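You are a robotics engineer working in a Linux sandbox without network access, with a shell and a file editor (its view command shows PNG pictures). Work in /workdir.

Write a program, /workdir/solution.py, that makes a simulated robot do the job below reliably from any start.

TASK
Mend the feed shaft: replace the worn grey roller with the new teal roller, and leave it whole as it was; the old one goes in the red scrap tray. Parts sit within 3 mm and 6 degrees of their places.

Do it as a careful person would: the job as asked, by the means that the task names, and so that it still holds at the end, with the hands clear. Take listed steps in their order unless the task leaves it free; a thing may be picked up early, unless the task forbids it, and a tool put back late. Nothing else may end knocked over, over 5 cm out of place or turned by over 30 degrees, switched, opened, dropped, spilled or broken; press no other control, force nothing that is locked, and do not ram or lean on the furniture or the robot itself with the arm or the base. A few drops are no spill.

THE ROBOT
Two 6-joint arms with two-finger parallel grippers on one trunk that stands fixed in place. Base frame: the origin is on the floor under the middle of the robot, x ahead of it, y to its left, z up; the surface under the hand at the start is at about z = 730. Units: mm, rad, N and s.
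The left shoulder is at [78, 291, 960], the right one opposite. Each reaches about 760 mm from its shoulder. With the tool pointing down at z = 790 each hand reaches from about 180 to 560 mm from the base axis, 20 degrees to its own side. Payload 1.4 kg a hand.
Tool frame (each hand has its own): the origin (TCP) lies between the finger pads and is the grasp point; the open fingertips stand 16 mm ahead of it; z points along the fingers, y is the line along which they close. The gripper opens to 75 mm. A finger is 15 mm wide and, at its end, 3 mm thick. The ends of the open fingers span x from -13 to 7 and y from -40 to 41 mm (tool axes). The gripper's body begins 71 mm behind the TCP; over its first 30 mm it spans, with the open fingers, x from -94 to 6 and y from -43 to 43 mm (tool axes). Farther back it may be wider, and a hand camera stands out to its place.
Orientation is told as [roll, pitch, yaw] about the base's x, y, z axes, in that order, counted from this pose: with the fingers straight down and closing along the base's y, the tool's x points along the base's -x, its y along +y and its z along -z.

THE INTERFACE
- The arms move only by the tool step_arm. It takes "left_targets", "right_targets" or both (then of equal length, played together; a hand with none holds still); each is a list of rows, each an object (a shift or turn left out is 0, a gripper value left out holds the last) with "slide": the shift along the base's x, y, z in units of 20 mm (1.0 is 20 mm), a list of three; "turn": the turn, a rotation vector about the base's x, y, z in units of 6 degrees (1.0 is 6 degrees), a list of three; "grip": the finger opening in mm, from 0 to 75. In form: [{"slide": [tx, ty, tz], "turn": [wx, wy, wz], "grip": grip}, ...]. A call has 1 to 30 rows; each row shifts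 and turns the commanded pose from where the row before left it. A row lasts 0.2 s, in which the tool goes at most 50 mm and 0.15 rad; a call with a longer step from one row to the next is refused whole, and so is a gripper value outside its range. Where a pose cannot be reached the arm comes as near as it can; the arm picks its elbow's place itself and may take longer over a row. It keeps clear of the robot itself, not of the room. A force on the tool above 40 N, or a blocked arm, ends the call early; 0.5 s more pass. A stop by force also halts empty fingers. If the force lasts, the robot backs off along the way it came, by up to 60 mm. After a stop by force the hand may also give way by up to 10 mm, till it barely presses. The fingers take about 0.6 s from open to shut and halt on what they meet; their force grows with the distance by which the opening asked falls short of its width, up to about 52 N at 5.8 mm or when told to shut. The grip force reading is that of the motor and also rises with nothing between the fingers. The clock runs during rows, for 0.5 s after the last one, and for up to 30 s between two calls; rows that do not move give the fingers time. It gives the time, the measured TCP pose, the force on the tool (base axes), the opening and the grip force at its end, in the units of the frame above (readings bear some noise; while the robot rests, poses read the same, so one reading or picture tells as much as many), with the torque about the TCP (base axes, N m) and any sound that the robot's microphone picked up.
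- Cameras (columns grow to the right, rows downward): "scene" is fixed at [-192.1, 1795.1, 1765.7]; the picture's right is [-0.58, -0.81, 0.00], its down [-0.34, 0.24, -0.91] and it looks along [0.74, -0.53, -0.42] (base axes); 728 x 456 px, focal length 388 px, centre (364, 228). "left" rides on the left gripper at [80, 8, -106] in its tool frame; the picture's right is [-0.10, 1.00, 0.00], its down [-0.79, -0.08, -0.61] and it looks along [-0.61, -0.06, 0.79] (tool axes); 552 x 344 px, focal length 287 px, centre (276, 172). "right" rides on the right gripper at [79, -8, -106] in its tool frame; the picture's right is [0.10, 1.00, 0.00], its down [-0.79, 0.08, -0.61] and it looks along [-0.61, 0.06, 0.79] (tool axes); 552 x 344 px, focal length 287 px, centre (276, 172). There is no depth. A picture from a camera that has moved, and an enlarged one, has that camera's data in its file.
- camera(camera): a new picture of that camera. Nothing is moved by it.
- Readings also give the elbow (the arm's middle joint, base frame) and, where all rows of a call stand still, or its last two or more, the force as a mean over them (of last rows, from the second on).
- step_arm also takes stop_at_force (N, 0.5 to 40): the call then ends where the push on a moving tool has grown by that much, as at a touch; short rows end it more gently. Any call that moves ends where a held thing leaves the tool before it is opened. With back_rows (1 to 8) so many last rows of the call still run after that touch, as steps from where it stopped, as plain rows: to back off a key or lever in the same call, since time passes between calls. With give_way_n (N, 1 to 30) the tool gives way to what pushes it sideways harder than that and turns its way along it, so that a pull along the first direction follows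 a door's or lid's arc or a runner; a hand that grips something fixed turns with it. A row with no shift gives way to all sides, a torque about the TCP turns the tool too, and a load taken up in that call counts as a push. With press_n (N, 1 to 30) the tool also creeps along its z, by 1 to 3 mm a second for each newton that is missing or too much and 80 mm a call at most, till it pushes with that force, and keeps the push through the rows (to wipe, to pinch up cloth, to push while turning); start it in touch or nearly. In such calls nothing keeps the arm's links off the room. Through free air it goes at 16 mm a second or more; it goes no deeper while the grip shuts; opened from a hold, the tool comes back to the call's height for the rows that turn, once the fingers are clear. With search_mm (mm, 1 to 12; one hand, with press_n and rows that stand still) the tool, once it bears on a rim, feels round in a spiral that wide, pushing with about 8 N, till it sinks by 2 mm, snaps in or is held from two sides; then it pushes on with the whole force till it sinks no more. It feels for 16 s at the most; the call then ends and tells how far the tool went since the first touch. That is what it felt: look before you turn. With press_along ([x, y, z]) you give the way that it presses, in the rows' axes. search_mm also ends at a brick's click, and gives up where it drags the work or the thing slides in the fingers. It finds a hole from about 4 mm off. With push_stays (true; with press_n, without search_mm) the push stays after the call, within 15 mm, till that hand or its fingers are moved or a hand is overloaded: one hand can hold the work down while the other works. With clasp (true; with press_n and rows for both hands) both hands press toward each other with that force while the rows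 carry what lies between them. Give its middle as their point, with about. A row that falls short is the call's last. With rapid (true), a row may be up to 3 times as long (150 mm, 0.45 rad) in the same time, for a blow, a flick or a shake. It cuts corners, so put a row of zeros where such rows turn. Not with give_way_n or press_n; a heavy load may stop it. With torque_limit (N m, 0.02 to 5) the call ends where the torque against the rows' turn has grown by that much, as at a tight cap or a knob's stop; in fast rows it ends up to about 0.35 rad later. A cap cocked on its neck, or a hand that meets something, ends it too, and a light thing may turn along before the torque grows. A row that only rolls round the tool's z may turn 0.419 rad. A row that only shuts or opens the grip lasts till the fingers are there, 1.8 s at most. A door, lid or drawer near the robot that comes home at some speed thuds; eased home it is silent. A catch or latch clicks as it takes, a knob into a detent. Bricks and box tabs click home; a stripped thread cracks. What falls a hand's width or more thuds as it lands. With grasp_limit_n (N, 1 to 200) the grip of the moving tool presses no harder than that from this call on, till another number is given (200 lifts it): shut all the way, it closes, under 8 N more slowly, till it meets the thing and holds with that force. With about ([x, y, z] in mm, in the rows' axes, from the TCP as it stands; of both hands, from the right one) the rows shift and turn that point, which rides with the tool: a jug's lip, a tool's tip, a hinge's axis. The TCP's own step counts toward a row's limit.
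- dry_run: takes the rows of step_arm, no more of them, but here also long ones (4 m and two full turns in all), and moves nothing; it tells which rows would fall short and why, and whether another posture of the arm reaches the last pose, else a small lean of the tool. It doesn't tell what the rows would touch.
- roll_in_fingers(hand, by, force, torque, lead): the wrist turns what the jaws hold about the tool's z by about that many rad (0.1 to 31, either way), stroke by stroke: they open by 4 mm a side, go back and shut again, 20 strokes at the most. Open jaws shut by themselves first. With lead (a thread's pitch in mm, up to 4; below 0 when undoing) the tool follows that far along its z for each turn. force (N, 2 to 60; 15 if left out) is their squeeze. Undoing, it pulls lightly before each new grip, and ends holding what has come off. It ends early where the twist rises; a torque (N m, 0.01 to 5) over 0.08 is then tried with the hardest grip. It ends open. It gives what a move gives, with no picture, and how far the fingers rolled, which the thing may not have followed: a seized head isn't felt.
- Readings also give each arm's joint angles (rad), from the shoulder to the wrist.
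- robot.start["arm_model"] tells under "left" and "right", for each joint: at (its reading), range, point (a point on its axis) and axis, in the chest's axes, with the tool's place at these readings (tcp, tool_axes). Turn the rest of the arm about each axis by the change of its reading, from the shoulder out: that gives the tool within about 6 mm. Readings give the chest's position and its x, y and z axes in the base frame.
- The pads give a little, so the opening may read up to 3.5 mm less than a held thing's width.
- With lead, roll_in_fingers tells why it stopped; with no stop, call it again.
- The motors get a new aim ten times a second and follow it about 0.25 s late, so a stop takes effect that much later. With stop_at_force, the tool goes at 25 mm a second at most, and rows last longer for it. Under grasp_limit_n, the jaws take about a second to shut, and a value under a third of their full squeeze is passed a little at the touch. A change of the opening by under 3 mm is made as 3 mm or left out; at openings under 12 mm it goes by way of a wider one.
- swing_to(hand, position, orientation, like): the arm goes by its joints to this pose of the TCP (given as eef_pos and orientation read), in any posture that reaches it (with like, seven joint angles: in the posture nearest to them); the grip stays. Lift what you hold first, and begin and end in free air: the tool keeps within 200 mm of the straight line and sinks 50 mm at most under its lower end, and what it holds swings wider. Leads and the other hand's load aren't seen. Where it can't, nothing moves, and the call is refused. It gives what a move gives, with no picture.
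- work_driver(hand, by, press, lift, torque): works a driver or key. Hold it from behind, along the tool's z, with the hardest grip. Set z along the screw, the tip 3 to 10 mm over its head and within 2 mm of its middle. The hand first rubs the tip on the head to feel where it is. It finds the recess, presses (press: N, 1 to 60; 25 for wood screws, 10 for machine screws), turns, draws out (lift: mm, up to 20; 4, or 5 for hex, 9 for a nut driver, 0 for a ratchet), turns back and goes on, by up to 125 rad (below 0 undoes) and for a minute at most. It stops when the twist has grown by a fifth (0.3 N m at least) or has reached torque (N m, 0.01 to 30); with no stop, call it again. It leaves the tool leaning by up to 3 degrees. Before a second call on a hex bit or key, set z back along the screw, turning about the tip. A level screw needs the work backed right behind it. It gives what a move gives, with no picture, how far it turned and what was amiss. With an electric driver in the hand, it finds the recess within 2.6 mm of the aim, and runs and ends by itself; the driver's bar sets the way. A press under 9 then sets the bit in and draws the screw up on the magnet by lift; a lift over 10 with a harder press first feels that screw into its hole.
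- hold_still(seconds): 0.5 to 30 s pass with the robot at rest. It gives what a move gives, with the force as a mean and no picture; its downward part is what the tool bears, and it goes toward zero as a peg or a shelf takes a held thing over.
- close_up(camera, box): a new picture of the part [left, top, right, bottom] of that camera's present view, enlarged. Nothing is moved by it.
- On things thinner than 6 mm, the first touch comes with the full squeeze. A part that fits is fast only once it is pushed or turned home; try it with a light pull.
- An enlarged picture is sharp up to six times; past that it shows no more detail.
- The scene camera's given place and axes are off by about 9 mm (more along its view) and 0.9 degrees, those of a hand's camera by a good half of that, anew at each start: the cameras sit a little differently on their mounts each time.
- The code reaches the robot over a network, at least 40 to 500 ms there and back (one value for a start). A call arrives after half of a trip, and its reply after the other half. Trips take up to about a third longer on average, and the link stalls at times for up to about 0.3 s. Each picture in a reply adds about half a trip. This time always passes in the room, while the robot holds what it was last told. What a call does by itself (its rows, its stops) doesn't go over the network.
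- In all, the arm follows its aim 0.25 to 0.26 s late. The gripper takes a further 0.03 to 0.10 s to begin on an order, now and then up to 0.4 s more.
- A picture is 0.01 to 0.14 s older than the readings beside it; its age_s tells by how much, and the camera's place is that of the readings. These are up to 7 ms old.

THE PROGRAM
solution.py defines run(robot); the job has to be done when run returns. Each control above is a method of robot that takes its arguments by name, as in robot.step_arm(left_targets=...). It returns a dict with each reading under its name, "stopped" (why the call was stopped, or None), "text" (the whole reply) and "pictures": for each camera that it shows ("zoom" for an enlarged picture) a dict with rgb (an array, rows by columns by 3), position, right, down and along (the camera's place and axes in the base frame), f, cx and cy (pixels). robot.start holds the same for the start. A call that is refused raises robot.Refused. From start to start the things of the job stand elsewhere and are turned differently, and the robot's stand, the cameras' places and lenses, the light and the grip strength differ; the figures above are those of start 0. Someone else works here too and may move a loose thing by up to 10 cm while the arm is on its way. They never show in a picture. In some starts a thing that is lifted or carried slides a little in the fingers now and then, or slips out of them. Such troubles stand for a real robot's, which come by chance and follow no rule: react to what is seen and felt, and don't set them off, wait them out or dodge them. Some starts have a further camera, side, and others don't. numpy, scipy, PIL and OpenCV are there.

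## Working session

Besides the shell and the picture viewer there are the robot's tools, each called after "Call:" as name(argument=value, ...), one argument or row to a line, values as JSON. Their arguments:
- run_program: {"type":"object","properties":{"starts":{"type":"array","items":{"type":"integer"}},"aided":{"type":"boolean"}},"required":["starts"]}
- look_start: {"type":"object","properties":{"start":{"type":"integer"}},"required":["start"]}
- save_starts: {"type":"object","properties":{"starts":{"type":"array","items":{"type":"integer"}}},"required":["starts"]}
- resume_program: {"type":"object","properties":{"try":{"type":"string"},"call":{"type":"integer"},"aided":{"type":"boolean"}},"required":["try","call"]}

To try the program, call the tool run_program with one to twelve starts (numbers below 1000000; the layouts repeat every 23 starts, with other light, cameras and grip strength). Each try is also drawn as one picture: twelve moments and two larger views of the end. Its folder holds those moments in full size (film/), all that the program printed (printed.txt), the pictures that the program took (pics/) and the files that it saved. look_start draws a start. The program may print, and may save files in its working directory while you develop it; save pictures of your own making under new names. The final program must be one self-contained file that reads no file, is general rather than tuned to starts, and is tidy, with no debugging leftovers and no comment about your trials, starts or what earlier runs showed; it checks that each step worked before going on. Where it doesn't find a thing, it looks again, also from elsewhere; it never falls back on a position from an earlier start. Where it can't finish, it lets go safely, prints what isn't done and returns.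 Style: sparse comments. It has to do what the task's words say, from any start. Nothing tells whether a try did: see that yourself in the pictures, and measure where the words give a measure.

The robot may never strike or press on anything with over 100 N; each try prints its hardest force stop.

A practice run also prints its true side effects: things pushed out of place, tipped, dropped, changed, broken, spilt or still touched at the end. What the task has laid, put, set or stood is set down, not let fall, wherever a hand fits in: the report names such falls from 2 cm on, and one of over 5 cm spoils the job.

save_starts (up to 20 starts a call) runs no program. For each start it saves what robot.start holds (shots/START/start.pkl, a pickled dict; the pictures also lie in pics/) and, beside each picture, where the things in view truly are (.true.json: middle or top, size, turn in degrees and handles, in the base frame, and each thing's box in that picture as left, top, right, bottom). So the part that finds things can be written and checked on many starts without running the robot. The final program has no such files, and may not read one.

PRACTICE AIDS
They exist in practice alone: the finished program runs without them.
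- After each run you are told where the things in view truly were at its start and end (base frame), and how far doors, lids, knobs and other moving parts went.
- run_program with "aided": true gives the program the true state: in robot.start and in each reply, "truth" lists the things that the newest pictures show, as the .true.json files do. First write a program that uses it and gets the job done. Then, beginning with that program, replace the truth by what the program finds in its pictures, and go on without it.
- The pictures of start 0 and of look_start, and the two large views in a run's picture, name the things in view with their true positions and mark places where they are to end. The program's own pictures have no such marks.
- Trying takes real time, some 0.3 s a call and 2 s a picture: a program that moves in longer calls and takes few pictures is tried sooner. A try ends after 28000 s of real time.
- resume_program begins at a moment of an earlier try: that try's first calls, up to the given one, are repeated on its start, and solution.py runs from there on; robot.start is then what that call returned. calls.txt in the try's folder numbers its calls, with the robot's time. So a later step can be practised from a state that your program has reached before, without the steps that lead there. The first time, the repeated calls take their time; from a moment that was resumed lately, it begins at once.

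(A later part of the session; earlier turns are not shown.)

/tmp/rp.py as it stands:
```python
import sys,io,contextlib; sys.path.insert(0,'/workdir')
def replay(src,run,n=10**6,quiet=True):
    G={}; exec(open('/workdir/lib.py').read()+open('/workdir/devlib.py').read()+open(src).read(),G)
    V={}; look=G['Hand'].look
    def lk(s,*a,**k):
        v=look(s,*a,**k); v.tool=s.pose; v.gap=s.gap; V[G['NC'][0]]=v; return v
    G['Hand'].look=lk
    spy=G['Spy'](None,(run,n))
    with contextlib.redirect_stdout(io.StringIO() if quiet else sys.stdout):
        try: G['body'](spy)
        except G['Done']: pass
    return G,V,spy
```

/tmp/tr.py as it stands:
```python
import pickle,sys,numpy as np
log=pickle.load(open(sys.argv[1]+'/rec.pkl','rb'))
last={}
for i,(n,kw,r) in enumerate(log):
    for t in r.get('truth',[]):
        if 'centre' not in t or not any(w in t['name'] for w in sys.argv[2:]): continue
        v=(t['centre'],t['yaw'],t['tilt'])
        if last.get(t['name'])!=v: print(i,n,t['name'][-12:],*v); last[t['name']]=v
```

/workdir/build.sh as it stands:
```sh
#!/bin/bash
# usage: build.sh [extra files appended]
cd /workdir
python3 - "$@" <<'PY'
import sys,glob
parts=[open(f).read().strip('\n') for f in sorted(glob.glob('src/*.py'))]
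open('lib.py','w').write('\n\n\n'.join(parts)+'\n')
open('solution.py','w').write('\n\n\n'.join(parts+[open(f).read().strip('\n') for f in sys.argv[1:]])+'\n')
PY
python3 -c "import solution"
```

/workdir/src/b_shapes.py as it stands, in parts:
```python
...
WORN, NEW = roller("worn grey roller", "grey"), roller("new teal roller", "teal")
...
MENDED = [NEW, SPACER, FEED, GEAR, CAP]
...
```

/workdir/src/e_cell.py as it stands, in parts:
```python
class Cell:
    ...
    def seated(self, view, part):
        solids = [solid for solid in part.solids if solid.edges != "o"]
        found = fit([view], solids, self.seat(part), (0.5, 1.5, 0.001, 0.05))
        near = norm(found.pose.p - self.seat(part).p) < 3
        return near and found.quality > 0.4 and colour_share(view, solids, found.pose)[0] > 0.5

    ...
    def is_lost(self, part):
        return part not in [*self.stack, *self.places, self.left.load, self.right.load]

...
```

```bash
        for low, high in ((-38, 56), (-32, 50), (-26, 44), (-20, 38)):
            pitch = np.clip(wrap(best), rad(low), rad(high))
            if abs(wrap(best) - pitch) < rad(leeway):
                options.add((cost + 2 * abs(wrap(best) - pitch), pitch))
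    return sorted(options)


def facing(tool):
    """The yaw of a tool pose."""
    return bearing(tool.R[:, 1]) - np.pi / 2


def strain(hand, tool, lean=0.0):
    """How far a tool pose is turned from the arm's easiest yaw."""
    return abs(wrap(facing(tool) - hand.yaw_to(tool.p) - lean))


def stands(place):
    return place.axis[2] > np.cos(rad(8))


class Planner(Cell):
    def fits(self, hand, tool, gap, part, mapped=True):
        """Whether the hand can come down to a pose without touching anything but the part."""
        points = tool(gripper_points(round(gap)))
        height = points[:, 2] - TABLE
        apart = norm((points - self.stand.p)[:, :2])
        hit = (height < -4) | (apart < 36) & (height < 150) | (apart < 55) & (height < 28)
        for other, place in self.places.items():
            if other is not part:
                near = norm((points - place(other.middle))[:, :2]) < other.body.radius + 8
                hit |= near & (points[:, 2] < place(other.corners)[:, 2].max() + 12)
        if mapped:
            hit |= (self.table.room_at(points) < 4) & (height < 38)
        if self.tray is not None and part is not WORN:
            hit |= (norm((points - self.tray)[:, :2]) < 66) & (height < 38) & (norm(tool.p - self.tray) > 60)
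        return (not hit.any() and strain(hand, tool) < rad(80) and hand.arm.reaches(tool)
                and hand.arm.reaches(tool + 150 * UP, 0.03))

    def spots(self, part):
        """Free places on the table beside and before the stand, the handiest first."""
        spots = self.stand.p + grid((260, 14), (380, 14), (0, 1))
        spots[:, 2] = TABLE
        room, apart = self.table.room_at(spots), norm(spots - self.stand.p)
        good = (room > part.body.radius + 16) & (apart > 88) & (spots[:, 0] < self.stand.p[0] + 40)
        for other, place in self.places.items():
            if other is not part:
                good &= norm((spots - place(other.middle))[:, :2]) > 56
        if self.tray is not None:
            good &= norm((spots - self.tray)[:, :2]) > 95
        cost = apart - 3 * np.minimum(room, 55) + 0.3 * np.abs(norm((spots - self.left.shoulder)[:, :2]) - 450)
        return spots[good][np.argsort(cost[good])]

    def landings(self, hand, part, held, gap, pitch, spots, mapped=True):
        """Poses at which the hand, so pitched, can let go of a part that sits thus in its fingers."""
        for spot, turn in product(spots, sorted(range(-75, 76, 15), key=abs)):
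            place = part.resting(spot, attitude(hand.yaw_to(spot) + rad(turn), pitch) @ held.R)
            if self.fits(hand, place * held.inv, gap + OPENING, part, mapped):
                yield place

    def shaft_grasps(self, part, hands):
        """The hands and grasps that suit a part on the shaft, the easiest first."""
        options = []
        for hand, grasp in product(hands, grasps(part)):
            lean = -np.sign(hand.shoulder[1]) * rad(10 + 15 * self.variation)
            options.append((strain(hand, self.seat(part) * grasp.tool, lean) + grasp.skew, hand, grasp))
        for cost, hand, grasp in sorted(options, key=lambda option: option[0]):
            tools = [self.seat(part, height) * grasp.tool for height in (part.seat, SHAFT_TOP + 30)]
            tools.append(tools[0] - 50 * heading(facing(tools[0])))
            if cost < rad(52) and all(hand.arm.reaches(tool) for tool in tools):
                yield hand, grasp

    def suiting(self, part):
        """The hands and grasps with which a part may go on to where it belongs."""
        if part is WORN:
            return [(self.left, grasp) for grasp in grasps(part)]
        return list(self.shaft_grasps(part, self.hands if part is NEW else [self.left]))

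    def taker(self, part, place, suiting, limit=62):
        """The first of these hands and grasps that can take the part where it stands."""
        for hand, grasp in suiting if stands(place) else []:
            tool = place * grasp.tool
            if strain(hand, tool) < rad(limit) and self.fits(hand, tool, grasp.width + OPENING, part, False):
                return hand, grasp
        return None

    def plan_relay(self, part):
        """A hand, grasp and landing that leave a part readier to be taken where it belongs."""
        source, suiting, spots = self.places[part], self.suiting(part), self.spots(part)
        spots = np.vstack([spots[:40:2], spots[40::7]])
        options = []
        for hand, grasp in product(self.hands, loose_grasps(part, source)):
            tool = source * grasp.tool
            if self.fits(hand, tool, grasp.width + OPENING, part, False):
                effort = 0.4 * strain(hand, tool) + grasp.skew + 0.2 * abs(tool.axis[2] + 0.8)
                options += [(cost + effort, hand, grasp, pitch) for cost, pitch in release_pitches(part, grasp.tool.inv)]
        fallback = None
        for rank, (_, hand, grasp, pitch) in enumerate(sorted(options, key=lambda option: option[0])):
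            for place in islice(self.landings(hand, part, grasp.tool.inv, grasp.width, pitch, spots), 60):
                end = place.axis * (np.sign(place.axis[2]) if part.reversible else 1)
                if end[2] > 0.7:
                    axes = swing(end, UP) @ place.R @ np.diag([1, 1, 1] if end @ place.axis > 0 else [1, -1, -1])
                    ready = self.taker(part, part.resting(np.r_[place(part.middle)[:2], TABLE], axes), suiting, 45)
                else:
                    ready = any(heading(other.yaw_to(place.p)) @ end < -0.8 for other in self.hands)
                if ready:
                    return hand, grasp, place
                fallback = fallback or (rank, hand, grasp, place)
            if fallback and rank > fallback[0] + 5:
                break
        if not fallback:
            raise Trouble(f"the {part.name} is out of reach")
        return fallback[1:]

    def lookout(self, hand, tools, gap):
        """A pose from which the other hand sees the shaft's tip from the side, clear of this one at these poses."""
        taken = KDTree(np.vstack([tool(gripper_points(round(gap))) for tool in tools]))
        for spread, back, pitch in product((75, 65, 85, 55, 45), (170, 200, 140), (28, 40, 15)):
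            yaw = facing(tools[0]) + np.sign(hand.shoulder[1]) * rad(spread)
            pose = Pose(self.stand.p + (180 - 2 * pitch) * UP - back * heading(yaw), attitude(yaw, rad(pitch)))
            if taken.query(pose(gripper_points(75)))[0].min() > 25 and hand.other.arm.reaches(pose):
                return pose
        return None
E
rm src/f_job.py; cat > src/g_job.py <<'E'
class Job(Planner):
    def __init__(self, robot):
        super().__init__(robot)
        self.cap_fast, self.presses, self.watched = True, 0, False

    @staticmethod
    def fit_load(hand, view, start):
        """The load may slide between the pads; it is taken to have swung there only where that is plain."""
        spread = (3, 3, 0.001, 0.03 if hand.load.flatted else 0.001)
        steady = fit([view], hand.load.solids, start, spread)
        swung = fit([view], hand.load.solids, steady.pose, spread, hinge=hand.pose.R[:, 1])
        plain = norm(swung.pose.axis - steady.pose.axis) > rad(4) and swung.quality > steady.quality + 0.08
        return swung if plain else steady

    def see_load(self, hand):
        """Measures how the load sits in the fingers."""
        part, tool = hand.load, hand.pose
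        view = hand.look((tool * hand.held)(part.middle), 80)
        found = self.fit_load(hand, view, hunt(view, part.solids, tool * hand.held, 3))
        if found.quality < 0.6:
            shifts = grid((20, 1), (0.7, 0.7), (20, 1)) @ tool.R.T
            for turn in rad(sorted(range(-40, 41, 8), key=abs)):
                pose = tool * Pose(TIP / 2, spin([0, turn, 0])) * Pose(-TIP / 2) * hand.held
                other = self.fit_load(hand, view, pose + shifts[match(view, part.solids, pose, shifts).argmax()])
                if other.quality > found.quality + 0.1 and colour_share(view, part.solids, other.pose)[0] > 0.5:
                    found = other
        if found.quality > 0.45:
            hand.held = tool.inv * found.pose

    def sight(self, hand, part):
        """Updates the pose of a loose part from close by, and tells whether it is still there."""
        place = self.places[part]
        view = hand.look(place(part.middle), 100)
        turn = 0.1 if part.flatted or abs(place.axis[2]) < 0.9 else 0.001
        found = track(view, part.solids, place, 22, (8, 1.5, 0.002, turn))
        if found and (part is not GEAR or norm(found.p - place.p) < 8):
            self.places[part] = found
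        else:
            self.lose(part, (found or place)(part.middle))
        return part in self.places

    def pick(self, hand, part, grasp):
        hand.other.withdraw()
        hand.grip(grasp.width + OPENING)
        hand.travel(self.places[part] * grasp.tool + 45 * UP)
        if not self.sight(hand, part):
            raise Trouble(f"the {part.name} isn't where it was")
        place = self.places[part]
        tool = place * grasp.tool
        self.lose(part, place(part.middle))
        hand.move(tool + 32 * UP, step=12)
        hand.approach(tool, 10 * UP)
        hand.close_on(part, place, grasp.width)
        hand.move(tool + 40 * UP, step=12)
        self.see_load(hand)

    def lower(self, hand, place, clearance):
        """Lowers the load from a clearance above the place, and lets go once it bears on something."""
        part, axes = hand.load, hand.carrying(place).R
        spot = np.r_[place(part.middle)[:2], place(part.corners)[:, 2].min()]
        hand.travel(hand.carrying(place) + (clearance + 20) * UP)
        self.see_load(hand)
        if not stands(place):
            place = part.resting(spot, axes @ hand.held.R)
        hand.move(hand.carrying(place) + clearance * UP, step=5)
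        if hand.touch_down(hand.carrying(place)) > 14:
            raise Trouble(f"something is in the way of the {part.name}")
        self.places[part] = Pose((hand.pose * hand.held).p, place.R)
        hand.grip(hand.gap + OPENING)
        hand.move(hand.pose + 48 * UP, step=15)

    def set_down(self, hand, place):
        part = hand.load
        self.lower(hand, place, 12)
        if not (stands(place) and self.sight(hand, part)):
            self.lose(part, place(part.middle))
            self.find(part)

    def park(self, hand):
        part = hand.load
        for _, pitch in release_pitches(part, hand.held) + [(0, rad(25))]:
            for place in self.landings(hand, part, hand.held, hand.gap, pitch, self.spots(part)):
                return self.set_down(hand, place)
        raise Trouble(f"there is no room for the {part.name}")

    def fetch(self, part):
        """Picks a part up in a way that suits where it belongs, standing it elsewhere first if need be."""
        for _ in range(5):
            taker = self.taker(part, self.places[part], self.suiting(part))
            if taker:
                self.pick(taker[0], part, taker[1])
                return taker[0]
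            hand, grasp, place = self.plan_relay(part)
            self.pick(hand, part, grasp)
            self.set_down(hand, place)
        raise Trouble(f"the {part.name} can't be taken the right way round")

    def hold_stand(self, hand):
        """Brings the shut fingertips onto the stand's foot and returns their pose."""
        yaw = hand.yaw_to(self.stand.p)
        way, axes = heading(yaw), attitude(yaw, rad(55), rad(-90))
        tool = Pose(self.stand.p + (BASE_TOP + 2) * UP - 19 * way - 16 * axes[:, 2], axes)
        hand.grip(0)
        hand.travel(tool + (90 * UP - 60 * way))
        hand.approach(tool + 3 * UP, 8 * UP - 12 * way, 2)
        for force in (5, 15):
            hand.move(tool, push=-force * UP, step=5, learn=0)
        return tool

    def free_stand(self, hand, tool):
        way = heading(hand.yaw_to(self.stand.p))
        hand.move(tool + 3 * UP, step=5)
        hand.move(tool + (10 * UP - 15 * way), tool + (90 * UP - 90 * way))
        hand.grip(75)
        hand.withdraw()

    def pull_cap(self, hand, holding):
        tool = hand.pose
        for force in range(4, 56, 3):
            if force % 9 == 4 and hand.other.force[2] < 28:
                hand.other.move(holding, push=-(24 + force / 2) * UP, step=5, learn=0)
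            hand.move(tool + force / 6 * UP, push=force * UP, step=3, learn=0, rest=2)
            if hand.pose.p[2] - tool.p[2] > 12:
                self.cap_fast = False
                return
        raise Trouble("the cap doesn't come off")

    def take_off(self, part):
        """Lifts the topmost part off the shaft with the left hand."""
        hand, grasp = next(self.shaft_grasps(part, [self.left]), (None, None))
        if hand is None:
            raise Trouble("the shaft is out of reach")
        hand.other.withdraw()
        hand.grip(grasp.width + OPENING)
        tool = self.seat(part) * grasp.tool
        hand.travel(tool - 50 * heading(facing(tool)))
        self.sight_stand(hand)
        holding = self.hold_stand(hand.other) if part is CAP else None
        if holding:
            self.sight_stand(hand)
        tool = self.seat(part) * grasp.tool
        hand.approach(tool, -12 * heading(facing(tool)))
        hand.close_on(part, self.seat(part), grasp.width)
        self.stack.pop()
        if holding:
            self.pull_cap(hand, holding)
        else:
            hand.slide(hand.carrying(self.seat(part, SHAFT_TOP + 12)))
        hand.move(hand.carrying(self.seat(part, SHAFT_TOP + 35)), step=10)
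        if holding:
            self.free_stand(hand.other, holding)
        return hand

    def scrap(self, hand):
        self.find_tray(hand)
        self.see_load(hand)
        for _, pitch in release_pitches(WORN, hand.held):
            for place in self.landings(hand, WORN, hand.held, hand.gap, pitch, [self.tray], False):
                self.lower(hand, place, 34)
                return self.find_tray(hand)
        raise Trouble("the tray is out of reach")

    @property
    def scrapped(self):
        return (WORN in self.places and self.tray is not None
                and norm((self.places[WORN](WORN.middle) - self.tray)[:2]) < 50)

    def load_on_stand(self, hand):
        return self.stand.inv * hand.pose * hand.held

    def gauge(self, hand):
        """Measures where the load is beside the shaft's tip, with both cameras."""
        part, place = hand.load, hand.pose * hand.held
        views = [hand.look(place.p - 20 * UP, 150)] + ([hand.other.look(self.stand(75 * UP), 175)] if self.watched else [])
        for view in views:
            view.blocks.append(ConvexHull(place(part.corners)).equations)
            shape = assembly(self.stack)
            found = fit([view], shape, hunt(view, shape, self.stand, 6), (2, 1, 0.004, 0.002), prior=self.stand)
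            if found.quality < 0.3:
                raise Trouble("the shaft isn't where it was")
            view.blocks.pop()
            view.camera = self.stand * found.pose.inv * view.camera
        found = fit(views, part.solids, hunt(views[0], part.solids, place, 5), (3, 3, 0.001, 0.001), (8, 6, 4, 3, 2.5))
        hand.held = hand.pose.inv * found.pose

    def align(self, hand, turn):
        part = hand.load
        hand.move(hand.carrying(self.seat(part, SHAFT_TOP + 14) * upright(0 * UP, turn)), step=5)
        self.see_load(hand)
        hand.move(hand.carrying(self.seat(part, SHAFT_TOP + 9) * upright(0 * UP, turn)), step=4)
        self.gauge(hand)
        for _ in range(4):
            hand.approach(hand.carrying(self.seat(part, SHAFT_TOP + 4) * upright(0 * UP, turn)), 8 * UP, tries=1)
            self.gauge(hand)
            off = self.load_on_stand(hand)
            if norm(off.p[:2]) < 1.7 and norm(off.axis[:2]) < 0.035:
                return

    def thread(self, hand):
        """Brings the load's bore over the shaft's tip and feels it on."""
        part = hand.load
        for turn in (0, 0, 9, -9, 18, -18) if part.keyed else (0, 0, 0):
            self.align(hand, rad(turn))
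            hand.feel_down(search_mm=3.5)
            if self.load_on_stand(hand).p[2] < SHAFT_TOP - 4:
                return
        raise Trouble(f"the {part.name} doesn't go onto the shaft")

    def leave_on_shaft(self, hand):
        """Lowers a threaded load to its seat, lets go and backs away."""
        part = hand.load
        self.cap_fast |= part is CAP and "snap" in hand.heard
        for attempt in range(4):
            if self.load_on_stand(hand).p[2] < part.seat + 3:
                break
            if attempt:
                hand.rock(hand.pose + 2 * UP, UP, rad(3))
            hand.feel_down(5 + 2 * attempt)
        self.stack.append(part)
        hand.grip(hand.gap + OPENING)
        hand.move(hand.pose + (3 * UP - 50 * heading(facing(hand.pose))), step=15)

    def put_on(self, hand):
        part = hand.load
        tools = [hand.carrying(self.seat(part, height)) for height in (SHAFT_TOP + 20, SHAFT_TOP, part.seat)]
        hand.travel(tools[0] + 8 * UP)
        lookout = self.lookout(hand, tools, hand.gap + OPENING)
        self.watched = lookout is not None
        if self.watched:
            hand.other.grip(75)
            hand.other.travel(lookout)
        self.sight_stand(hand.other if self.watched else hand)
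        self.thread(hand)
        self.leave_on_shaft(hand)
        if not self.seated(self.sight_stand(hand), part):
            self.lose(self.stack.pop(), self.stand.p)
            raise Trouble(f"the {part.name} isn't on its seat")

    def press_cap(self, hand):
        """Pushes on the cap with the shut fingertips till it snaps home."""
        yaw, top = hand.yaw_to(self.stand.p), (CAP.seat + CAP.length + 2) * UP
        pitch = next((pitch for pitch in rad([15, 22, 30]) if hand.arm.reaches(tip_at(self.stand(top + 50 * UP), yaw, pitch))),
                     rad(36))
        hand.other.withdraw()
        hand.travel(tip_at(self.stand(top + 25 * UP), yaw, pitch) - 25 * heading(yaw))
        hand.grip(0)
        self.sight_stand(hand)
        tool = tip_at(self.stand(top), yaw, pitch) - heading(yaw)
        hand.approach(tool + 3 * UP, 9 * UP)
        self.presses += 1
        for force in range(4, 50, 5):
            pushing = hand.move(tool - force / 8 * UP, push=-force * UP, step=3, learn=0, rest=2)
            self.cap_fast = "snap" in hand.heard
            if self.cap_fast or not pushing or hand.pose.p[2] < tool.p[2] - 16:
                break
        hand.move(tool + 2 * UP, tool + 25 * UP, step=5)
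        hand.grip(75)
        if not self.cap_fast:
            raise Trouble("the cap hasn't snapped home")

    def retreat(self, hand):
        """Gets the hand clear of whatever it was at; a load on the shaft stays there."""
        if hand.lost_load:
            self.lose(hand.load, hand.pose.p)
            hand.load = None
        if hand.load and norm(self.load_on_stand(hand).p[:2]) < 8 and self.load_on_stand(hand).p[2] < SHAFT_TOP - 3:
            self.leave_on_shaft(hand)
        tool = hand.pose
        if not hand.load and self.stand and norm((tool.p - self.stand.p)[:2]) < 45 and tool.p[2] < TABLE + 145:
            hand.move(tool + 4 * UP, tool + (10 * UP - 60 * unit(tool.axis * [1, 1, 0])), step=8, learn=0)
        hand.move(hand.pose + UP * max(TABLE + 185 - hand.pose.p[2], 0), step=15, learn=0)
        if not hand.load:
            hand.grip(75)

    def recover(self):
        for hand in self.hands:
            self.retreat(hand)
        if self.table:
            self.find_stand()
            for hand in self.hands:
                if hand.load:
                    self.park(hand)

    def step(self):
        """Does the next thing, and tells whether the job is done."""
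        if not self.table:
            self.survey()
        elif lost := [part for part in [WORN] + MENDED if self.is_lost(part)]:
            self.find(lost[0])
        elif WORN in self.stack[-1:]:
            self.scrap(self.take_off(WORN))
        elif WORN in self.stack:
            self.park(self.take_off(self.stack[-1]))
        elif not self.scrapped:
            self.scrap(self.fetch(WORN))
        elif self.stack != MENDED:
            self.put_on(self.fetch(MENDED[len(self.stack)]))
        elif not self.cap_fast and self.presses == 2:
            self.presses = 0
            self.park(self.take_off(CAP))
        elif not self.cap_fast:
            self.press_cap(self.left)
        else:
            return self.check()
        return False

    def check(self):
        """A last look at the shaft and the tray."""
        self.find_stand()
        tray = self.tray
        self.find_tray(self.left)
        if norm(self.tray - tray) > 15:
            self.lose(WORN, self.tray)
        return self.scrapped

    def left_undone(self):
        if not self.scrapped:
            yield "the worn roller isn't in the scrap tray"
        for part in MENDED:
            if part not in self.stack:
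                yield f"the {part.name} isn't on the shaft"
        if CAP in self.stack and not self.cap_fast:
            yield "the cap isn't pressed home"

    def work(self):
        troubled = False
        while self.setbacks < 12:
            try:
                if troubled:
                    self.recover()
                troubled = False
                if self.step():
                    return
            except Trouble as trouble:
                print("Setback:", trouble)
                self.setbacks += 1
                troubled = True

    def finish(self):
        """Puts down whatever is still held and takes the hands clear."""
        for action, hand in product((self.retreat, self.park, Hand.withdraw), self.hands):
            try:
                if hand.load or action != self.park:
                    action(hand)
            except Trouble as trouble:
                print("Setback:", trouble)


def run(robot):
    job = Job(robot)
    job.work()
    job.finish()
    undone = list(job.left_undone())
    print("Not done: " + "; ".join(undone) if undone else "Done: the shaft is mended and the worn roller scrapped.")
E
sed -i 's/    def feel_down(self, \*\*options):/    def feel_down(self, force=5, **options):/; s/press_n=5, press_along/press_n=force, press_along/' src/d_hand.py
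cat > exp_main.py <<'E'
trace(Job, 'pick', 'set_down', 'take_off', 'scrap', 'put_on', 'press_cap', 'find', 'recover', 'check', enter=True)
trace(Job, 'see_load', 'sight', 'inspect', 'sight_stand', 'gauge', 'pull_cap', 'hold_stand', 'find_tray', 'seated', 'survey', 'find_stand')
trace(Hand, 'touch_down', 'close_on', 'feel_down')


def body(c):
    c.work(); c.finish(); say('undone', list(c.left_undone()), 'setbacks', c.setbacks)


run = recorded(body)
E
python3 - <<'E'
s=open('/workdir/devlib.py').read()
a=s.index("            if not enter: say("); b=s.index("            return r\n        setattr(cls, name, wrapped)\n\n\n_fit")
s=s[:a]+'''            part = next((x for x in a if isinstance(x, Part)), None)
            if _n in ('gauge', 'feel_down'): c = h.robot.job; x = show(c.load_on_stand(h))
            elif _n in ('sight', 'inspect'): x = show(s.places.get(part, a[1] if _n == 'inspect' else None))
            elif _n in ('survey', 'find_stand'): x = '%s %s %d' % (show(s.stand), s.tray, len(s.stack))
            elif _n == 'find_tray': x = s.tray
            elif _n == 'see_load': x = show(h.held.inv)
            else: x = ''
            if not enter: say('  ', _n, '' if r is None or isinstance(r, View) else show(r), x, 'q', np.array([f[3].quality for f in FITS[n:]][-3:]), *(['F', h.force.round(0), 'gap', h.gap] if h else []))
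'''+s[b:]
s=s.replace("return '%s tilt %s yaw %.1f' % (p.p, np.degrees(p.axis[:2]), np.degrees(p.yaw))","return '%s tilt %s%s yaw %.0f' % (p.p.round(1), np.degrees(p.axis[:2]).round(1), '' if p.axis[2] > .9 else ' z%.2f' % p.axis[2], np.degrees(p.yaw))")
s=s.replace("    if isinstance(x, (View, list, tuple))","    if isinstance(x, float): return '%.1f' % x\n    if isinstance(x, (View, list, tuple))")
open('/workdir/devlib.py','w').write(s)
E
cp exp_main.py exp.py; ./build.sh devlib.py exp.py && python3 -m pyflakes lib.py 2>/dev/null; cat > /tmp/replay.py <<'E'
"""replay.py RUN from [to] : offline replay of current solution.py body on the recorded replies"""
import sys
G={}; exec(open('/workdir/solution.py').read(),G)
spy=G['Spy'](None,(sys.argv[1],int(sys.argv[2])))
if len(sys.argv)>3: spy.past=spy.past[:int(sys.argv[3])-int(sys.argv[2])]
try: G['body'](spy.job)
except G['Done']: pass
E
time python3 /tmp/replay.py runs/033_start1 0 41; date
```

```text
[36]    survey  <[469.4  22.6 730. ] tilt [0. 0.] yaw -170> [508.82 198.78 734.  ] 5 q [0.81 0.82 0.8 ]
[36] find teal
[40]    inspect True <[ 483.1 -262.   737.8] tilt [-0.  0.] yaw -91> q [0.37 0.32 0.31]
[40] take_off cap
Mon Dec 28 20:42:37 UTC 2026
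real	1m11.552s
user	1m7.058s
sys	0m4.862s
```

```bash
cd /workdir && cat > /tmp/ed.py <<'E'
def edit(path, *pairs):
    path='/workdir/'+path; s=open(path).read()
    for a,b in pairs:
        assert s.count(a)==1,(path,a,s.count(a)); s=s.replace(a,b)
    open(path,'w').write(s)
def between(path,a,b,new):
    path='/workdir/'+path; s=open(path).read(); i=s.index(a); j=s.index(b,i) if b else len(s); open(path,'w').write(s[:i]+new+s[j:])
E
python3 - <<'E'
import sys; sys.path.insert(0,'/tmp')
from ed import *
between('src/e_cell.py','        for part in [MENDED[len','    def is_lost','''        for part in [WORN] + MENDED:
            if self.is_lost(part) and part.seat == MENDED[len(self.stack) % 5].seat and self.seated(views[-1], part):
                self.stack.append(part)

''')
E
./build.sh devlib.py exp.py
```

```text
(no output)
```

Call:
run_program(
  starts=[0,2],
  aided=true,
)

```text
start 0: the program ran to its end; ended at 718 s after 381 calls; force stops 0; side effects: none; picture: runs/037_start0/film.png
truly, at the start (base frame, mm): feed shaft stand middle [500.0, 103.0, 792.0], turned -129.0 degrees; new teal roller middle [428.0, -133.0, 754.0], turned -110.0 degrees; shaft spacer middle [500.0, 103.0, 798.0], turned -129.0 degrees; feed roller middle [500.0, 103.0, 819.0], turned -129.0 degrees; drive gear middle [500.0, 103.0, 839.0], turned -129.0 degrees; retaining cap middle [500.0, 103.0, 854.0], turned -129.0 degrees; worn grey roller middle [503.0, 101.0, 775.0], turned -129.0 degrees; scrap top [490.0, 319.0, 734.0], turned -73.0 degrees; roller board middle [407.0, -167.0, 734.0], turned -85.0 degrees; red scrap tray middle [490.0, 319.0, 746.0], turned -73.0 degrees
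truly, at the end (base frame, mm): feed shaft stand middle [500.0, 103.0, 792.0], turned -128.0 degrees; bronze bush middle [500.0, 103.0, 755.0], turned -128.0 degrees; new teal roller middle [503.0, 101.0, 775.0], turned -129.0 degrees; shaft spacer middle [501.0, 103.0, 798.0], turned -135.0 degrees; feed roller middle [500.0, 103.0, 819.0], turned -132.0 degrees; drive gear middle [501.0, 103.0, 839.0], turned -130.0 degrees; retaining cap middle [500.0, 103.0, 854.0], turned -140.0 degrees; worn grey roller middle [493.0, 320.0, 749.0], turned -82.0 degrees; scrap top [491.0, 319.0, 734.0], turned -73.0 degrees; red scrap tray middle [491.0, 319.0, 746.0], turned -73.0 degrees; roller board middle [407.0, -167.0, 734.0], turned -85.0 degrees
.  6.] gap 22.7
[287]    sight_stand   q [0.75] F [ 3. -2. -2.] gap 42.7
[287]    seated True  q [0.88]
[287] pick L gear G(yaw -170 pitch 30)
[291]    sight True <[470.7 195.3 729.1] tilt [-0.1 -0. ] yaw 96> q [0.8] F [-0. -0.  2.] gap 53.8
[295]    close_on   q [] F [-1.  0.  2.] gap 32.3
[297]    see_load  <[ 9.6  2.9 19. ] tilt [-28.   -5.5] z-0.87 yaw -167> q [0.74 0.81] F [ 0. -1. -2.] gap 32.3
[297] put_on L
[301]    sight_stand   q [0.68] F [1. 1. 1.] gap 74.6
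[303]    see_load  <[ 8.3  1.6 18.7] tilt [-28.   -5.5] z-0.87 yaw -167> q [0.72 0.73] F [-4.  2.  0.] gap 32.3
[306]    gauge  <[  0.5  -0.1 133.2] tilt [-0.3 -0.6] yaw 0> q [0.77 0.7  0.62] F [-0. -0.  1.] gap 32.3
[310]    gauge  <[  0.7   1.1 127.9] tilt [-0.5 -0.6] yaw 0> q [0.75 0.68 0.61] F [0. 1. 2.] gap 32.3
  ! 311 the left tool went since the first touch: [-0.1, 0.1, -0.4] 
[311]    feel_down  <[ -0.3   0.8 101. ] tilt [1.  0.3] yaw 1> q [] F [-4.  2.  4.] gap 32.2
[314]    sight_stand   q [0.7] F [ 3. -1. -1.] gap 52.2
[314]    seated True  q [0.73]
[314] pick L cap G(yaw -190 pitch 30)
[318]    sight True <[426.4  53.1 734.9] tilt [ 0.1 -0.1] yaw -149> q [0.59] F [-1.  1.  0.] gap 37.1
[324]    close_on   q [] F [1. 1. 2.] gap 15.7
[326]    see_load  <[ 4.4 -1.2 20.3] tilt [-28.1   5.2] z-0.87 yaw 169> q [0.68 0.8 ] F [ 0.  0. -2.] gap 15.7
[326] put_on L
[330]    sight_stand   q [0.72] F [-1.  1.  2.] gap 74.6
[332]    see_load  <[ 4.4  0.4 20.6] tilt [-28.1   5.2] z-0.87 yaw 169> q [0.66 0.77] F [-4.  2. -0.] gap 15.7
[335]    gauge  <[ -5.3   1.8 131.1] tilt [-0.4  1.7] yaw -0> q [0.76 0.69 0.68] F [ 2. -1.  1.] gap 15.7
[339]    gauge  <[  0.1  -1.1 130.1] tilt [-0.2  0.8] yaw -0> q [0.74 0.73 0.7 ] F [ 0. -1.  2.] gap 15.7
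  ! 340 the left tool went since the first touch: [0.0, 0.1, 0.0] 
[340]    feel_down  <[ -0.2  -1.  117.7] tilt [0.7 0.3] yaw -1> q [] F [-5.  2.  4.] gap 15.7
[343]    sight_stand   q [0.66] F [ 5. -2.  0.] gap 35.5
[343]    seated False  q [0.35]
Setback: the cap isn't on its seat
[343] recover
[353]    seated True  q [0.83]
[353]    find_stand  <[498.9 108.6 730.2] tilt [0.2 0.5] yaw 141> [487.25 324.45 734.  ] 5 q [0.86 0.93 0.83]
[353] press_cap L
[356]    sight_stand   q [0.82] F [-1.  0. -1.] gap 0.0
  ! 367 heard: snap 
[369] check
[374]    find_stand  <[498.6 108.8 730.1] tilt [0.2 0.3] yaw 141> [487.25 324.45 734.  ] 5 q [0.86 0.88]
[376]    find_tray  [488.13 323.15 734.  ] q [] F [ 3. -1.  0.] gap 75.0
[381] undone [] setbacks 2
[381] cpu 100

start 2: the program ran to its end; ended at 512 s after 304 calls; force stops 0; side effects: none; picture: runs/037_start2/film.png
truly, at the start (base frame, mm): feed shaft stand middle [419.0, -61.0, 792.0], turned -51.0 degrees; new teal roller middle [602.0, -52.0, 754.0], turned 120.0 degrees; shaft spacer middle [419.0, -61.0, 798.0], turned -51.0 degrees; feed roller middle [419.0, -61.0, 819.0], turned -51.0 degrees; drive gear middle [419.0, -61.0, 839.0], turned -51.0 degrees; retaining cap middle [419.0, -61.0, 854.0], turned -51.0 degrees; worn grey roller middle [422.0, -58.0, 775.0], turned -51.0 degrees; scrap top [302.0, 103.0, 734.0], turned -43.0 degrees; red scrap tray middle [302.0, 103.0, 746.0], turned -43.0 degrees; roller board middle [614.0, -139.0, 734.0], turned -32.0 degrees; feed shaft leaflet middle [674.0, 176.0, 863.0], turned -47.0 degrees
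truly, at the end (base frame, mm): feed shaft stand middle [419.0, -61.0, 792.0], turned -51.0 degrees; bronze bush middle [419.0, -61.0, 755.0], turned -51.0 degrees; new teal roller middle [602.0, -52.0, 754.0], turned 120.0 degrees; shaft spacer middle [419.0, -61.0, 798.0], turned -51.0 degrees; feed roller middle [419.0, -61.0, 819.0], turned -51.0 degrees; drive gear middle [419.0, -61.0, 839.0], turned -51.0 degrees; retaining cap middle [419.0, -61.0, 854.0], turned -51.0 degrees; worn grey roller middle [422.0, -58.0, 775.0], turned -51.0 degrees; scrap top [302.0, 103.0, 734.0], turned -43.0 degrees; red scrap tray middle [302.0, 103.0, 746.0], turned -43.0 degrees; school goods board middle [375.0, 304.0, 569.0], turned -45.0 degrees
2] find teal
Setback: the new teal roller wasn't found
[46] recover
[56]    seated False  q [0.73]
[56]    find_stand  <[413.7 -59.7 730.2] tilt [0.2 0.4] yaw -140> [296.2 107.3 734. ] 5 q [0.9  0.85 0.73]
[56] find teal
Setback: the new teal roller wasn't found
[69] recover
[79]    seated False  q [0.74]
[79]    find_stand  <[412.7 -60.7 730.5] tilt [0.4 0.5] yaw -140> [296.2 107.3 734. ] 5 q [0.84 0.82 0.74]
[79] find teal
Setback: the new teal roller wasn't found
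[92] recover
[102]    seated False  q [0.7]
[102]    find_stand  <[413.6 -59.8 730.5] tilt [0.3 0.2] yaw -140> [296.2 107.3 734. ] 5 q [0.85 0.87 0.7 ]
[102] find teal
Setback: the new teal roller wasn't found
[115] recover
[125]    seated False  q [0.73]
[125]    find_stand  <[413.4 -60.2 729.8] tilt [0.3 0.4] yaw -140> [296.2 107.3 734. ] 5 q [0.83 0.86 0.73]
[125] find teal
Setback: the new teal roller wasn't found
[138] recover
[148]    seated False  q [0.75]
[148]    find_stand  <[412.8 -60.6 730.1] tilt [0.3 0.4] yaw -140> [296.2 107.3 734. ] 5 q [0.88 0.83 0.75]
[148] find teal
Setback: the new teal roller wasn't found
[161] recover
[171]    seated False  q [0.72]
[171]    find_stand  <[414.2 -59.8 730.2] tilt [0.2 0.3] yaw -140> [296.2 107.3 734. ] 5 q [0.82 0.85 0.72]
[171] find teal
Setback: the new teal roller wasn't found
[184] recover
[194]    seated False  q [0.7]
[194]    find_stand  <[413.1 -60.2 730.1] tilt [0.4 0.4] yaw -140> [296.2 107.3 734. ] 5 q [0.85 0.84 0.7 ]
[194] find teal
Setback: the new teal roller wasn't found
[207] recover
[217]    seated False  q [0.73]
[217]    find_stand  <[413.9 -60.  730.2] tilt [0.2 0.4] yaw -140> [296.2 107.3 734. ] 5 q [0.85 0.83 0.73]
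[217] find teal
Setback: the new teal roller wasn't found
[230] recover
[240]    seated False  q [0.76]
[240]    find_stand  <[413.6 -60.6 730.4] tilt [0.2 0.4] yaw -140> [296.2 107.3 734. ] 5 q [0.82 0.82 0.76]
[240] find teal
Setback: the new teal roller wasn't found
[253] recover
[263]    seated False  q [0.74]
[263]    find_stand  <[412.9 -60.4 730.1] tilt [0.4 0.4] yaw -140> [296.2 107.3 734. ] 5 q [0.84 0.85 0.74]
[263] find teal
Setback: the new teal roller wasn't found
[276] recover
[286]    seated False  q [0.68]
[286]    find_stand  <[414.2 -59.9 730.3] tilt [0.1 0.3] yaw -140> [296.2 107.3 734. ] 5 q [0.81 0.84 0.68]
[286] find teal
Setback: the new teal roller wasn't found
[304] undone ["the worn roller isn't in the scrap tray", "the new teal roller isn't on the shaft"] setbacks 12
[304] cpu 69
```

```bash
cd /workdir; grep -n -B3 -A28 "Setback" runs/037_start0/printed.txt | cut -c1-150 | head -50; python3 /tmp/tr.py runs/037_start0 teal | cut -c1-70| head -12; python3 - <<'E'
import json,glob,numpy as np
for s in range(20):
    T={}
    for f in glob.glob(f'shots/{s}/**/*.true.json',recursive=True):
        d=json.load(open(f)); d=d if isinstance(d,list) else d.get('things',d)
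        for t in d:
            if 'centre' in t: T[t['name']]=t
    g=lambda w: next((t for n,t in T.items() if w in n),None)
    st=np.array(g('stand')['centre'][:2]); lf=g('leaflet'); out='%2d stand %s'%(s,st)
    a=np.radians((lf['yaw']+90) if lf else 0); R=np.array([[np.cos(a),np.sin(a)],[-np.sin(a),np.cos(a)]])
    out+=' rot %s'%(lf and lf['yaw']+90)
    for w in('leaflet','teal','scrap tray','roller board'):
        t=g(w); out+=' | %s %s'%(w[:5],(R@(np.array(t['centre'][:2])-st)).round().astype(int) if t else None)
    t=g('teal'); out+=' teal abs %s'%(t and t['centre'][:2]); t=g('scrap tray'); out+=' tray %s'%(t and t['centre'][:2])
    print(out)
E
```

```text
71-[199]    see_load  <[-0.3  1.6 18.7] tilt [ 4.6 -8.3] z-0.99 yaw -62> q [0.79 0.79] F [ 0.  0. -2.] gap 13.4
72-[199] set_down L <[457.9  -1.2 730. ] tilt [0.  0.2] yaw 53>
73-  ! 200 left hand out of reach, approached as far as the arm can: row 10 (row 10: joint 4 at its end (1 is at the shoulder); short by 13.0 mm and 0
74:Setback: the left hand didn't get where it should
75-[200] recover
76-[208]    find_stand  <[498.9 109.  730.5] tilt [0.  0.2] yaw 141> [487.25 324.45 734.  ] 1 q [0.97 0.93]
77-[208] set_down L <[526.9 207.  730. ] tilt [ 0.1 -0.2] yaw 94>
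78-[210]    see_load  <[-0.3  1.5 18.6] tilt [ 4.6 -8.3] z-0.99 yaw -62> q [0.91 0.91] F [-1. -1.  2.] gap 13.4
79-  ! 212 stopped in row 5 ( []
80-  ! 213 stopped in row 5 ( []
81-[213]    touch_down 2.1  q [] F [-4.  1.  0.] gap 13.3
82-[216]    sight True <[525.5 206.6 730.6] tilt [ 0.1 -0.2] yaw 94> q [0.86] F [ 0.  0. -2.] gap 33.3
83-[216] pick L spacer G(yaw -70 pitch 10)
84-[219]    sight True <[525.5 206.8 730. ] tilt [ 0.1 -0.2] yaw 94> q [0.93] F [-3. -0. -1.] gap 33.3
85-[223]    close_on   q [] F [-5.  2.  1.] gap 13.6
86-[225]    see_load  <[ 0.4  0.4 20.1] tilt [ 3.5 -9.6] z-0.98 yaw -70> q [0.87 0.88] F [ 2.  0. -2.] gap 13.6
87-[225] set_down L <[372.9  81.  730. ] tilt [-0.  -0.2] yaw 65>
88-[227]    see_load  <[-0.1  0.3 20.2] tilt [ 3.5 -9.5] z-0.98 yaw -70> q [0.81 0.81] F [-0.  0.  2.] gap 13.6
89-  ! 229 stopped in row 9 ( []
90-[229]    touch_down 0.7  q [] F [ 1. -0.  2.] gap 13.6
91-[232]    sight True <[372.1  81.1 732. ] tilt [-0.  -0.2] yaw 65> q [0.93] F [ 1. -1. -2.] gap 33.6
92-[232] pick L spacer G(yaw -160 pitch 30)
93-[235]    sight True <[373.1  80.2 729.9] tilt [-0.  -0.2] yaw 65> q [0.94] F [-0. -0.  1.] gap 33.6
94-[241]    close_on   q [] F [ 1. -1.  1.] gap 13.4
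95-[243]    see_load  <[ 4.9  3.1 20.8] tilt [-27.   -9.9] z-0.87 yaw -160> q [0.33 0.35 0.31] F [-1. -1. -2.] gap 13.4
96-[243] put_on L
97-[247]    sight_stand   q [0.82] F [1. 1. 2.] gap 74.6
98-[249]    see_load  <[ 5.9  2.1 20.6] tilt [-27.   -9.9] z-0.87 yaw -160> q [0.67 0.76] F [1. 1. 2.] gap 13.4
99-[252]    gauge  <[  1.9   1.5 130.1] tilt [-0.2 -0.7] yaw 0> q [0.95 0.81 0.71] F [ 1. -1.  2.] gap 13.4
100-[256]    gauge  <[ -0.1   0.1 128.1] tilt [ 0.1 -0.3] yaw 0> q [0.95 0.82 0.7 ] F [-1.  1.  0.] gap 13.4
101-  ! 257 the left tool went since the first touch: [0.0, 0.1, -0.1] 
102-[257]    feel_down  <[ 0.6 -2.1 60.3] tilt [ 0.5 -0.2] yaw -1> q [] F [-3.  0.  6.] gap 13.4
--
141-[340]    feel_down  <[ -0.2  -1.  117.7] tilt [0.7 0.3] yaw -1> q [] F [-5.  2.  4.] gap 15.7
142-[343]    sight_stand   q [0.66] F [ 5. -2.  0.] gap 35.5
143-[343]    seated False  q [0.35]
144:Setback: the cap isn't on its seat
145-[343] recover
146-[353]    seated True  q [0.83]
147-[353]    find_stand  <[498.9 108.6 730.2] tilt [0.2 0.5] yaw 141> [487.25 324.45 734.  ] 5 q [0.86 0.93 0.83]
148-[353] press_cap L
149-[356]    sight_stand   q [0.82] F [-1.  0. -1.] gap 0.0
150-  ! 367 heard: snap 
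151-[369] check
152-[374]    find_stand  <[498.6 108.8 730.1] tilt [0.2 0.3] yaw 141> [487.25 324.45 734.  ] 5 q [0.86 0.88]
153-[376]    find_tray  [488.13 323.15 734.  ] q [] F [ 3. -1.  0.] gap 75.0
154-[381] undone [] setbacks 2
155-[381] cpu 100
0 start  teal roller [428.0, -133.0, 754.0] -110.0 0
162 step_arm  teal roller [428.0, -133.0, 792.0] -110.0 0
164 step_arm  teal roller [501.0, 99.0, 896.0] -129.0 1
165 step_arm  teal roller [501.0, 99.0, 895.0] -129.0 1
168 step_arm  teal roller [500.0, 98.0, 878.0] -129.0 1
170 step_arm  teal roller [500.0, 98.0, 875.0] -129.0 1
173 step_arm  teal roller [504.0, 101.0, 886.0] -129.0 1
174 step_arm  teal roller [502.0, 99.0, 874.0] -129.0 1
177 step_arm  teal roller [505.0, 102.0, 885.0] -129.0 1
178 step_arm  teal roller [503.0, 100.0, 875.0] -129.0 1
181 step_arm  teal roller [503.0, 101.0, 798.0] -129.0 1
182 step_arm  teal roller [503.0, 101.0, 790.0] -129.0 1
 0 stand [500. 103.] rot None | leafl None | teal [ -72 -236] | scrap [-10 216] | rolle [ -93 -270] teal abs [428.0, -133.0] tray [490.0, 319.0]
 1 stand [480.  20.] rot None | leafl None | teal [  11 -282] | scrap [ 41 174] | rolle [  66 -291] teal abs [491.0, -262.0] tray [521.0, 194.0]
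 2 stand [419. -61.] rot 43.0 | leafl [348  -1] | teal [ 140 -118] | scrap [ 26 200] | rolle [  89 -190] teal abs [602.0, -52.0] tray [302.0, 103.0]
 3 stand [466. -89.] rot None | leafl None | teal [ -31 -199] | scrap [ 75 252] | rolle [  -1 -219] teal abs [435.0, -288.0] tray [541.0, 163.0]
 4 stand [465. 207.] rot None | leafl None | teal [ -25 -333] | scrap [ 26 156] | rolle [  -6 -240] teal abs [440.0, -126.0] tray [491.0, 363.0]
 5 stand [464.  80.] rot None | leafl None | teal [ 127 -279] | scrap [ 49 208] | rolle [  26 -209] teal abs [591.0, -199.0] tray [513.0, 288.0]
 6 stand [513.  86.] rot None | leafl None | teal [-125 -297] | scrap [-73 198] | rolle [ -87 -274] teal abs [388.0, -211.0] tray [440.0, 284.0]
 7 stand [526.  65.] rot None | leafl None | teal [ -80 -280] | scrap [-73 216] | rolle [ -69 -192] teal abs [446.0, -215.0] tray [453.0, 281.0]
 8 stand [479.  37.] rot None | leafl None | teal [ -45 -308] | scrap [ 67 168] | rolle [  26 -264] teal abs [434.0, -271.0] tray [546.0, 205.0]
 9 stand [442.  64.] rot None | leafl None | teal [ 203 -186] | scrap [-138  129] | rolle None teal abs [645.0, -122.0] tray [304.0, 193.0]
10 stand [547.  94.] rot None | leafl None | teal [ -18 -319] | scrap [-49 149] | rolle [ -38 -230] teal abs [529.0, -225.0] tray [498.0, 243.0]
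11 stand [464.   1.] rot 7.0 | leafl [198 -75] | teal [ -96 -246] | scrap [-49 158] | rolle [-109 -220] teal abs [399.0, -255.0] tray [396.0, 152.0]
12 stand [472. -76.] rot None | leafl None | teal [  73 -201] | scrap [ -7 203] | rolle [ -25 -211] teal abs [545.0, -277.0] tray [465.0, 127.0]
13 stand [440.  51.] rot 44.0 | leafl [ 251 -117] | teal [ -10 -275] | scrap [-35 187] | rolle [ -54 -288] teal abs [624.0, -154.0] tray [285.0, 161.0]
14 stand [473. 148.] rot -5.0 | leafl [190  36] | teal [ -60 -178] | scrap [-67 183] | rolle [ -71 -251] teal abs [398.0, -24.0] tray [422.0, 336.0]
15 stand [470. 191.] rot None | leafl None | teal [ -20 -281] | scrap [ 51 160] | rolle [  32 -206] teal abs [450.0, -90.0] tray [521.0, 351.0]
16 stand [472.  -8.] rot None | leafl None | teal [ -42 -251] | scrap [-15 174] | rolle [  36 -269] teal abs [430.0, -259.0] tray [457.0, 166.0]
17 stand [478.  63.] rot 10.0 | leafl [241 -16] | teal [-136 -284] | scrap [ 35 193] | rolle [-105 -195] teal abs [393.0, -240.0] tray [479.0, 259.0]
18 stand [434.  35.] rot -40.0 | leafl [ 334 -117] | teal [ 108 -182] | scrap [ 77 186] | rolle [  43 -204] teal abs [400.0, -174.0] tray [613.0, 128.0]
19 stand [478. 106.] rot None | leafl None | teal [  16 -209] | scrap [101 217] | rolle [  55 -253] teal abs [494.0, -103.0] tray [579.0, 323.0]
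```

```bash
cd /workdir && sed -n '20,36p;62,71p' runs/037_start0/printed.txt | cut -c1-150; python3 rp.py runs/037_start0 318 326 343:1 243:0 297:0 c6 x0.4
```

```text
[89] set_down L <[471.1 192.6 730.1] tilt [-0.2 -0. ] yaw 96>
[91]    see_load  <[ 7.5  2.1 19.1] tilt [-28.3  -4.7] z-0.87 yaw -171> q [0.78 0.79] F [-1.  1.  1.] gap 32.3
  ! 93 stopped in row 10  []
[93]    touch_down -1.4  q [] F [ 1. -1. -0.] gap 32.3
[96]    sight True <[470.9 193.6 729.7] tilt [-0.2 -0. ] yaw 96> q [0.84] F [ 0. -0. -2.] gap 52.3
[96] take_off feed
[99]    sight_stand   q [0.75] F [-0. -0.  1.] gap 44.3
[102]    close_on   q [] F [-3.  2.  1.] gap 22.7
[105] set_down L <[415.7 137.2 730. ] tilt [-0.1 -0.1] yaw 146>
[107]    see_load  <[ 6.   1.2 25.1] tilt [-28.4  -4.7] z-0.87 yaw -171> q [0.22 0.38 0.25] F [-1. -0.  1.] gap 22.7
  ! 109 stopped in row 9 ( []
[109]    touch_down -0.6  q [] F [-1. -0.  2.] gap 22.7
[112]    sight True <[415.3 137.2 729.9] tilt [-0.  -0.1] yaw 146> q [0.84] F [ 0. -0. -3.] gap 42.9
[112] take_off spacer
[115]    sight_stand   q [0.81] F [-4.  1.  0.] gap 34.7
[118]    close_on   q [] F [-3.  1.  0.] gap 13.4
[121] set_down L <[527.5 206.2 730.1] tilt [-0.4 -0. ] yaw 84>
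[181]    feel_down  <[-0.4  0.6 52.3] tilt [-0.1  0.4] yaw -0> q [] F [-0. -0.  1.] gap 27.5
[182]    feel_down  <[-0.7  0.4 44. ] tilt [-0.2  0.4] yaw -0> q [] F [ 0. -0.  1.] gap 27.5
[184]    feel_down  <[-0.4  0.5 36.4] tilt [0.  0.5] yaw -0> q [] F [ 0. -1.  0.] gap 27.5
[186]    feel_down  <[-0.9  0.4 28.9] tilt [-0.   0.4] yaw -0> q [] F [-1. -1.  4.] gap 27.5
[189]    sight_stand   q [0.72] F [ 3.  3. -2.] gap 47.5
[189]    seated True  q [0.71]
[189] pick L spacer G(yaw -60 pitch 10)
[193]    sight True <[525.8 206.9 729.6] tilt [-0.4 -0. ] yaw 84> q [0.9] F [-0.  0.  1.] gap 34.7
[197]    close_on   q [] F [-3.  0.  1.] gap 13.4
[199]    see_load  <[-0.3  1.6 18.7] tilt [ 4.6 -8.3] z-0.99 yaw -62> q [0.79 0.79] F [ 0.  0. -2.] gap 13.4
318 [426.4  53.1 734.9] tilt [ 0.1 -0.1] yaw -149 q 0.59 share 1.00
326 [425.   52.3 771.3] tilt [ 0.1 -0.1] yaw -149 q 0.68 share 0.72
326 [422.4  51.6 772.4] tilt [3.5 1.3] yaw -149 q 0.80 share 0.76
343 [499.8 109.1 846.5] tilt [-0.3  0.6] yaw 141 q 0.35 share 1.00
243 [373.5  81.2 767.4] tilt [ 0.1 -0.2] yaw 65 q 0.52 share 0.81
297 [474.2 192.2 766.6] tilt [0.3 0.1] yaw 96 q 0.74 share 0.94
```

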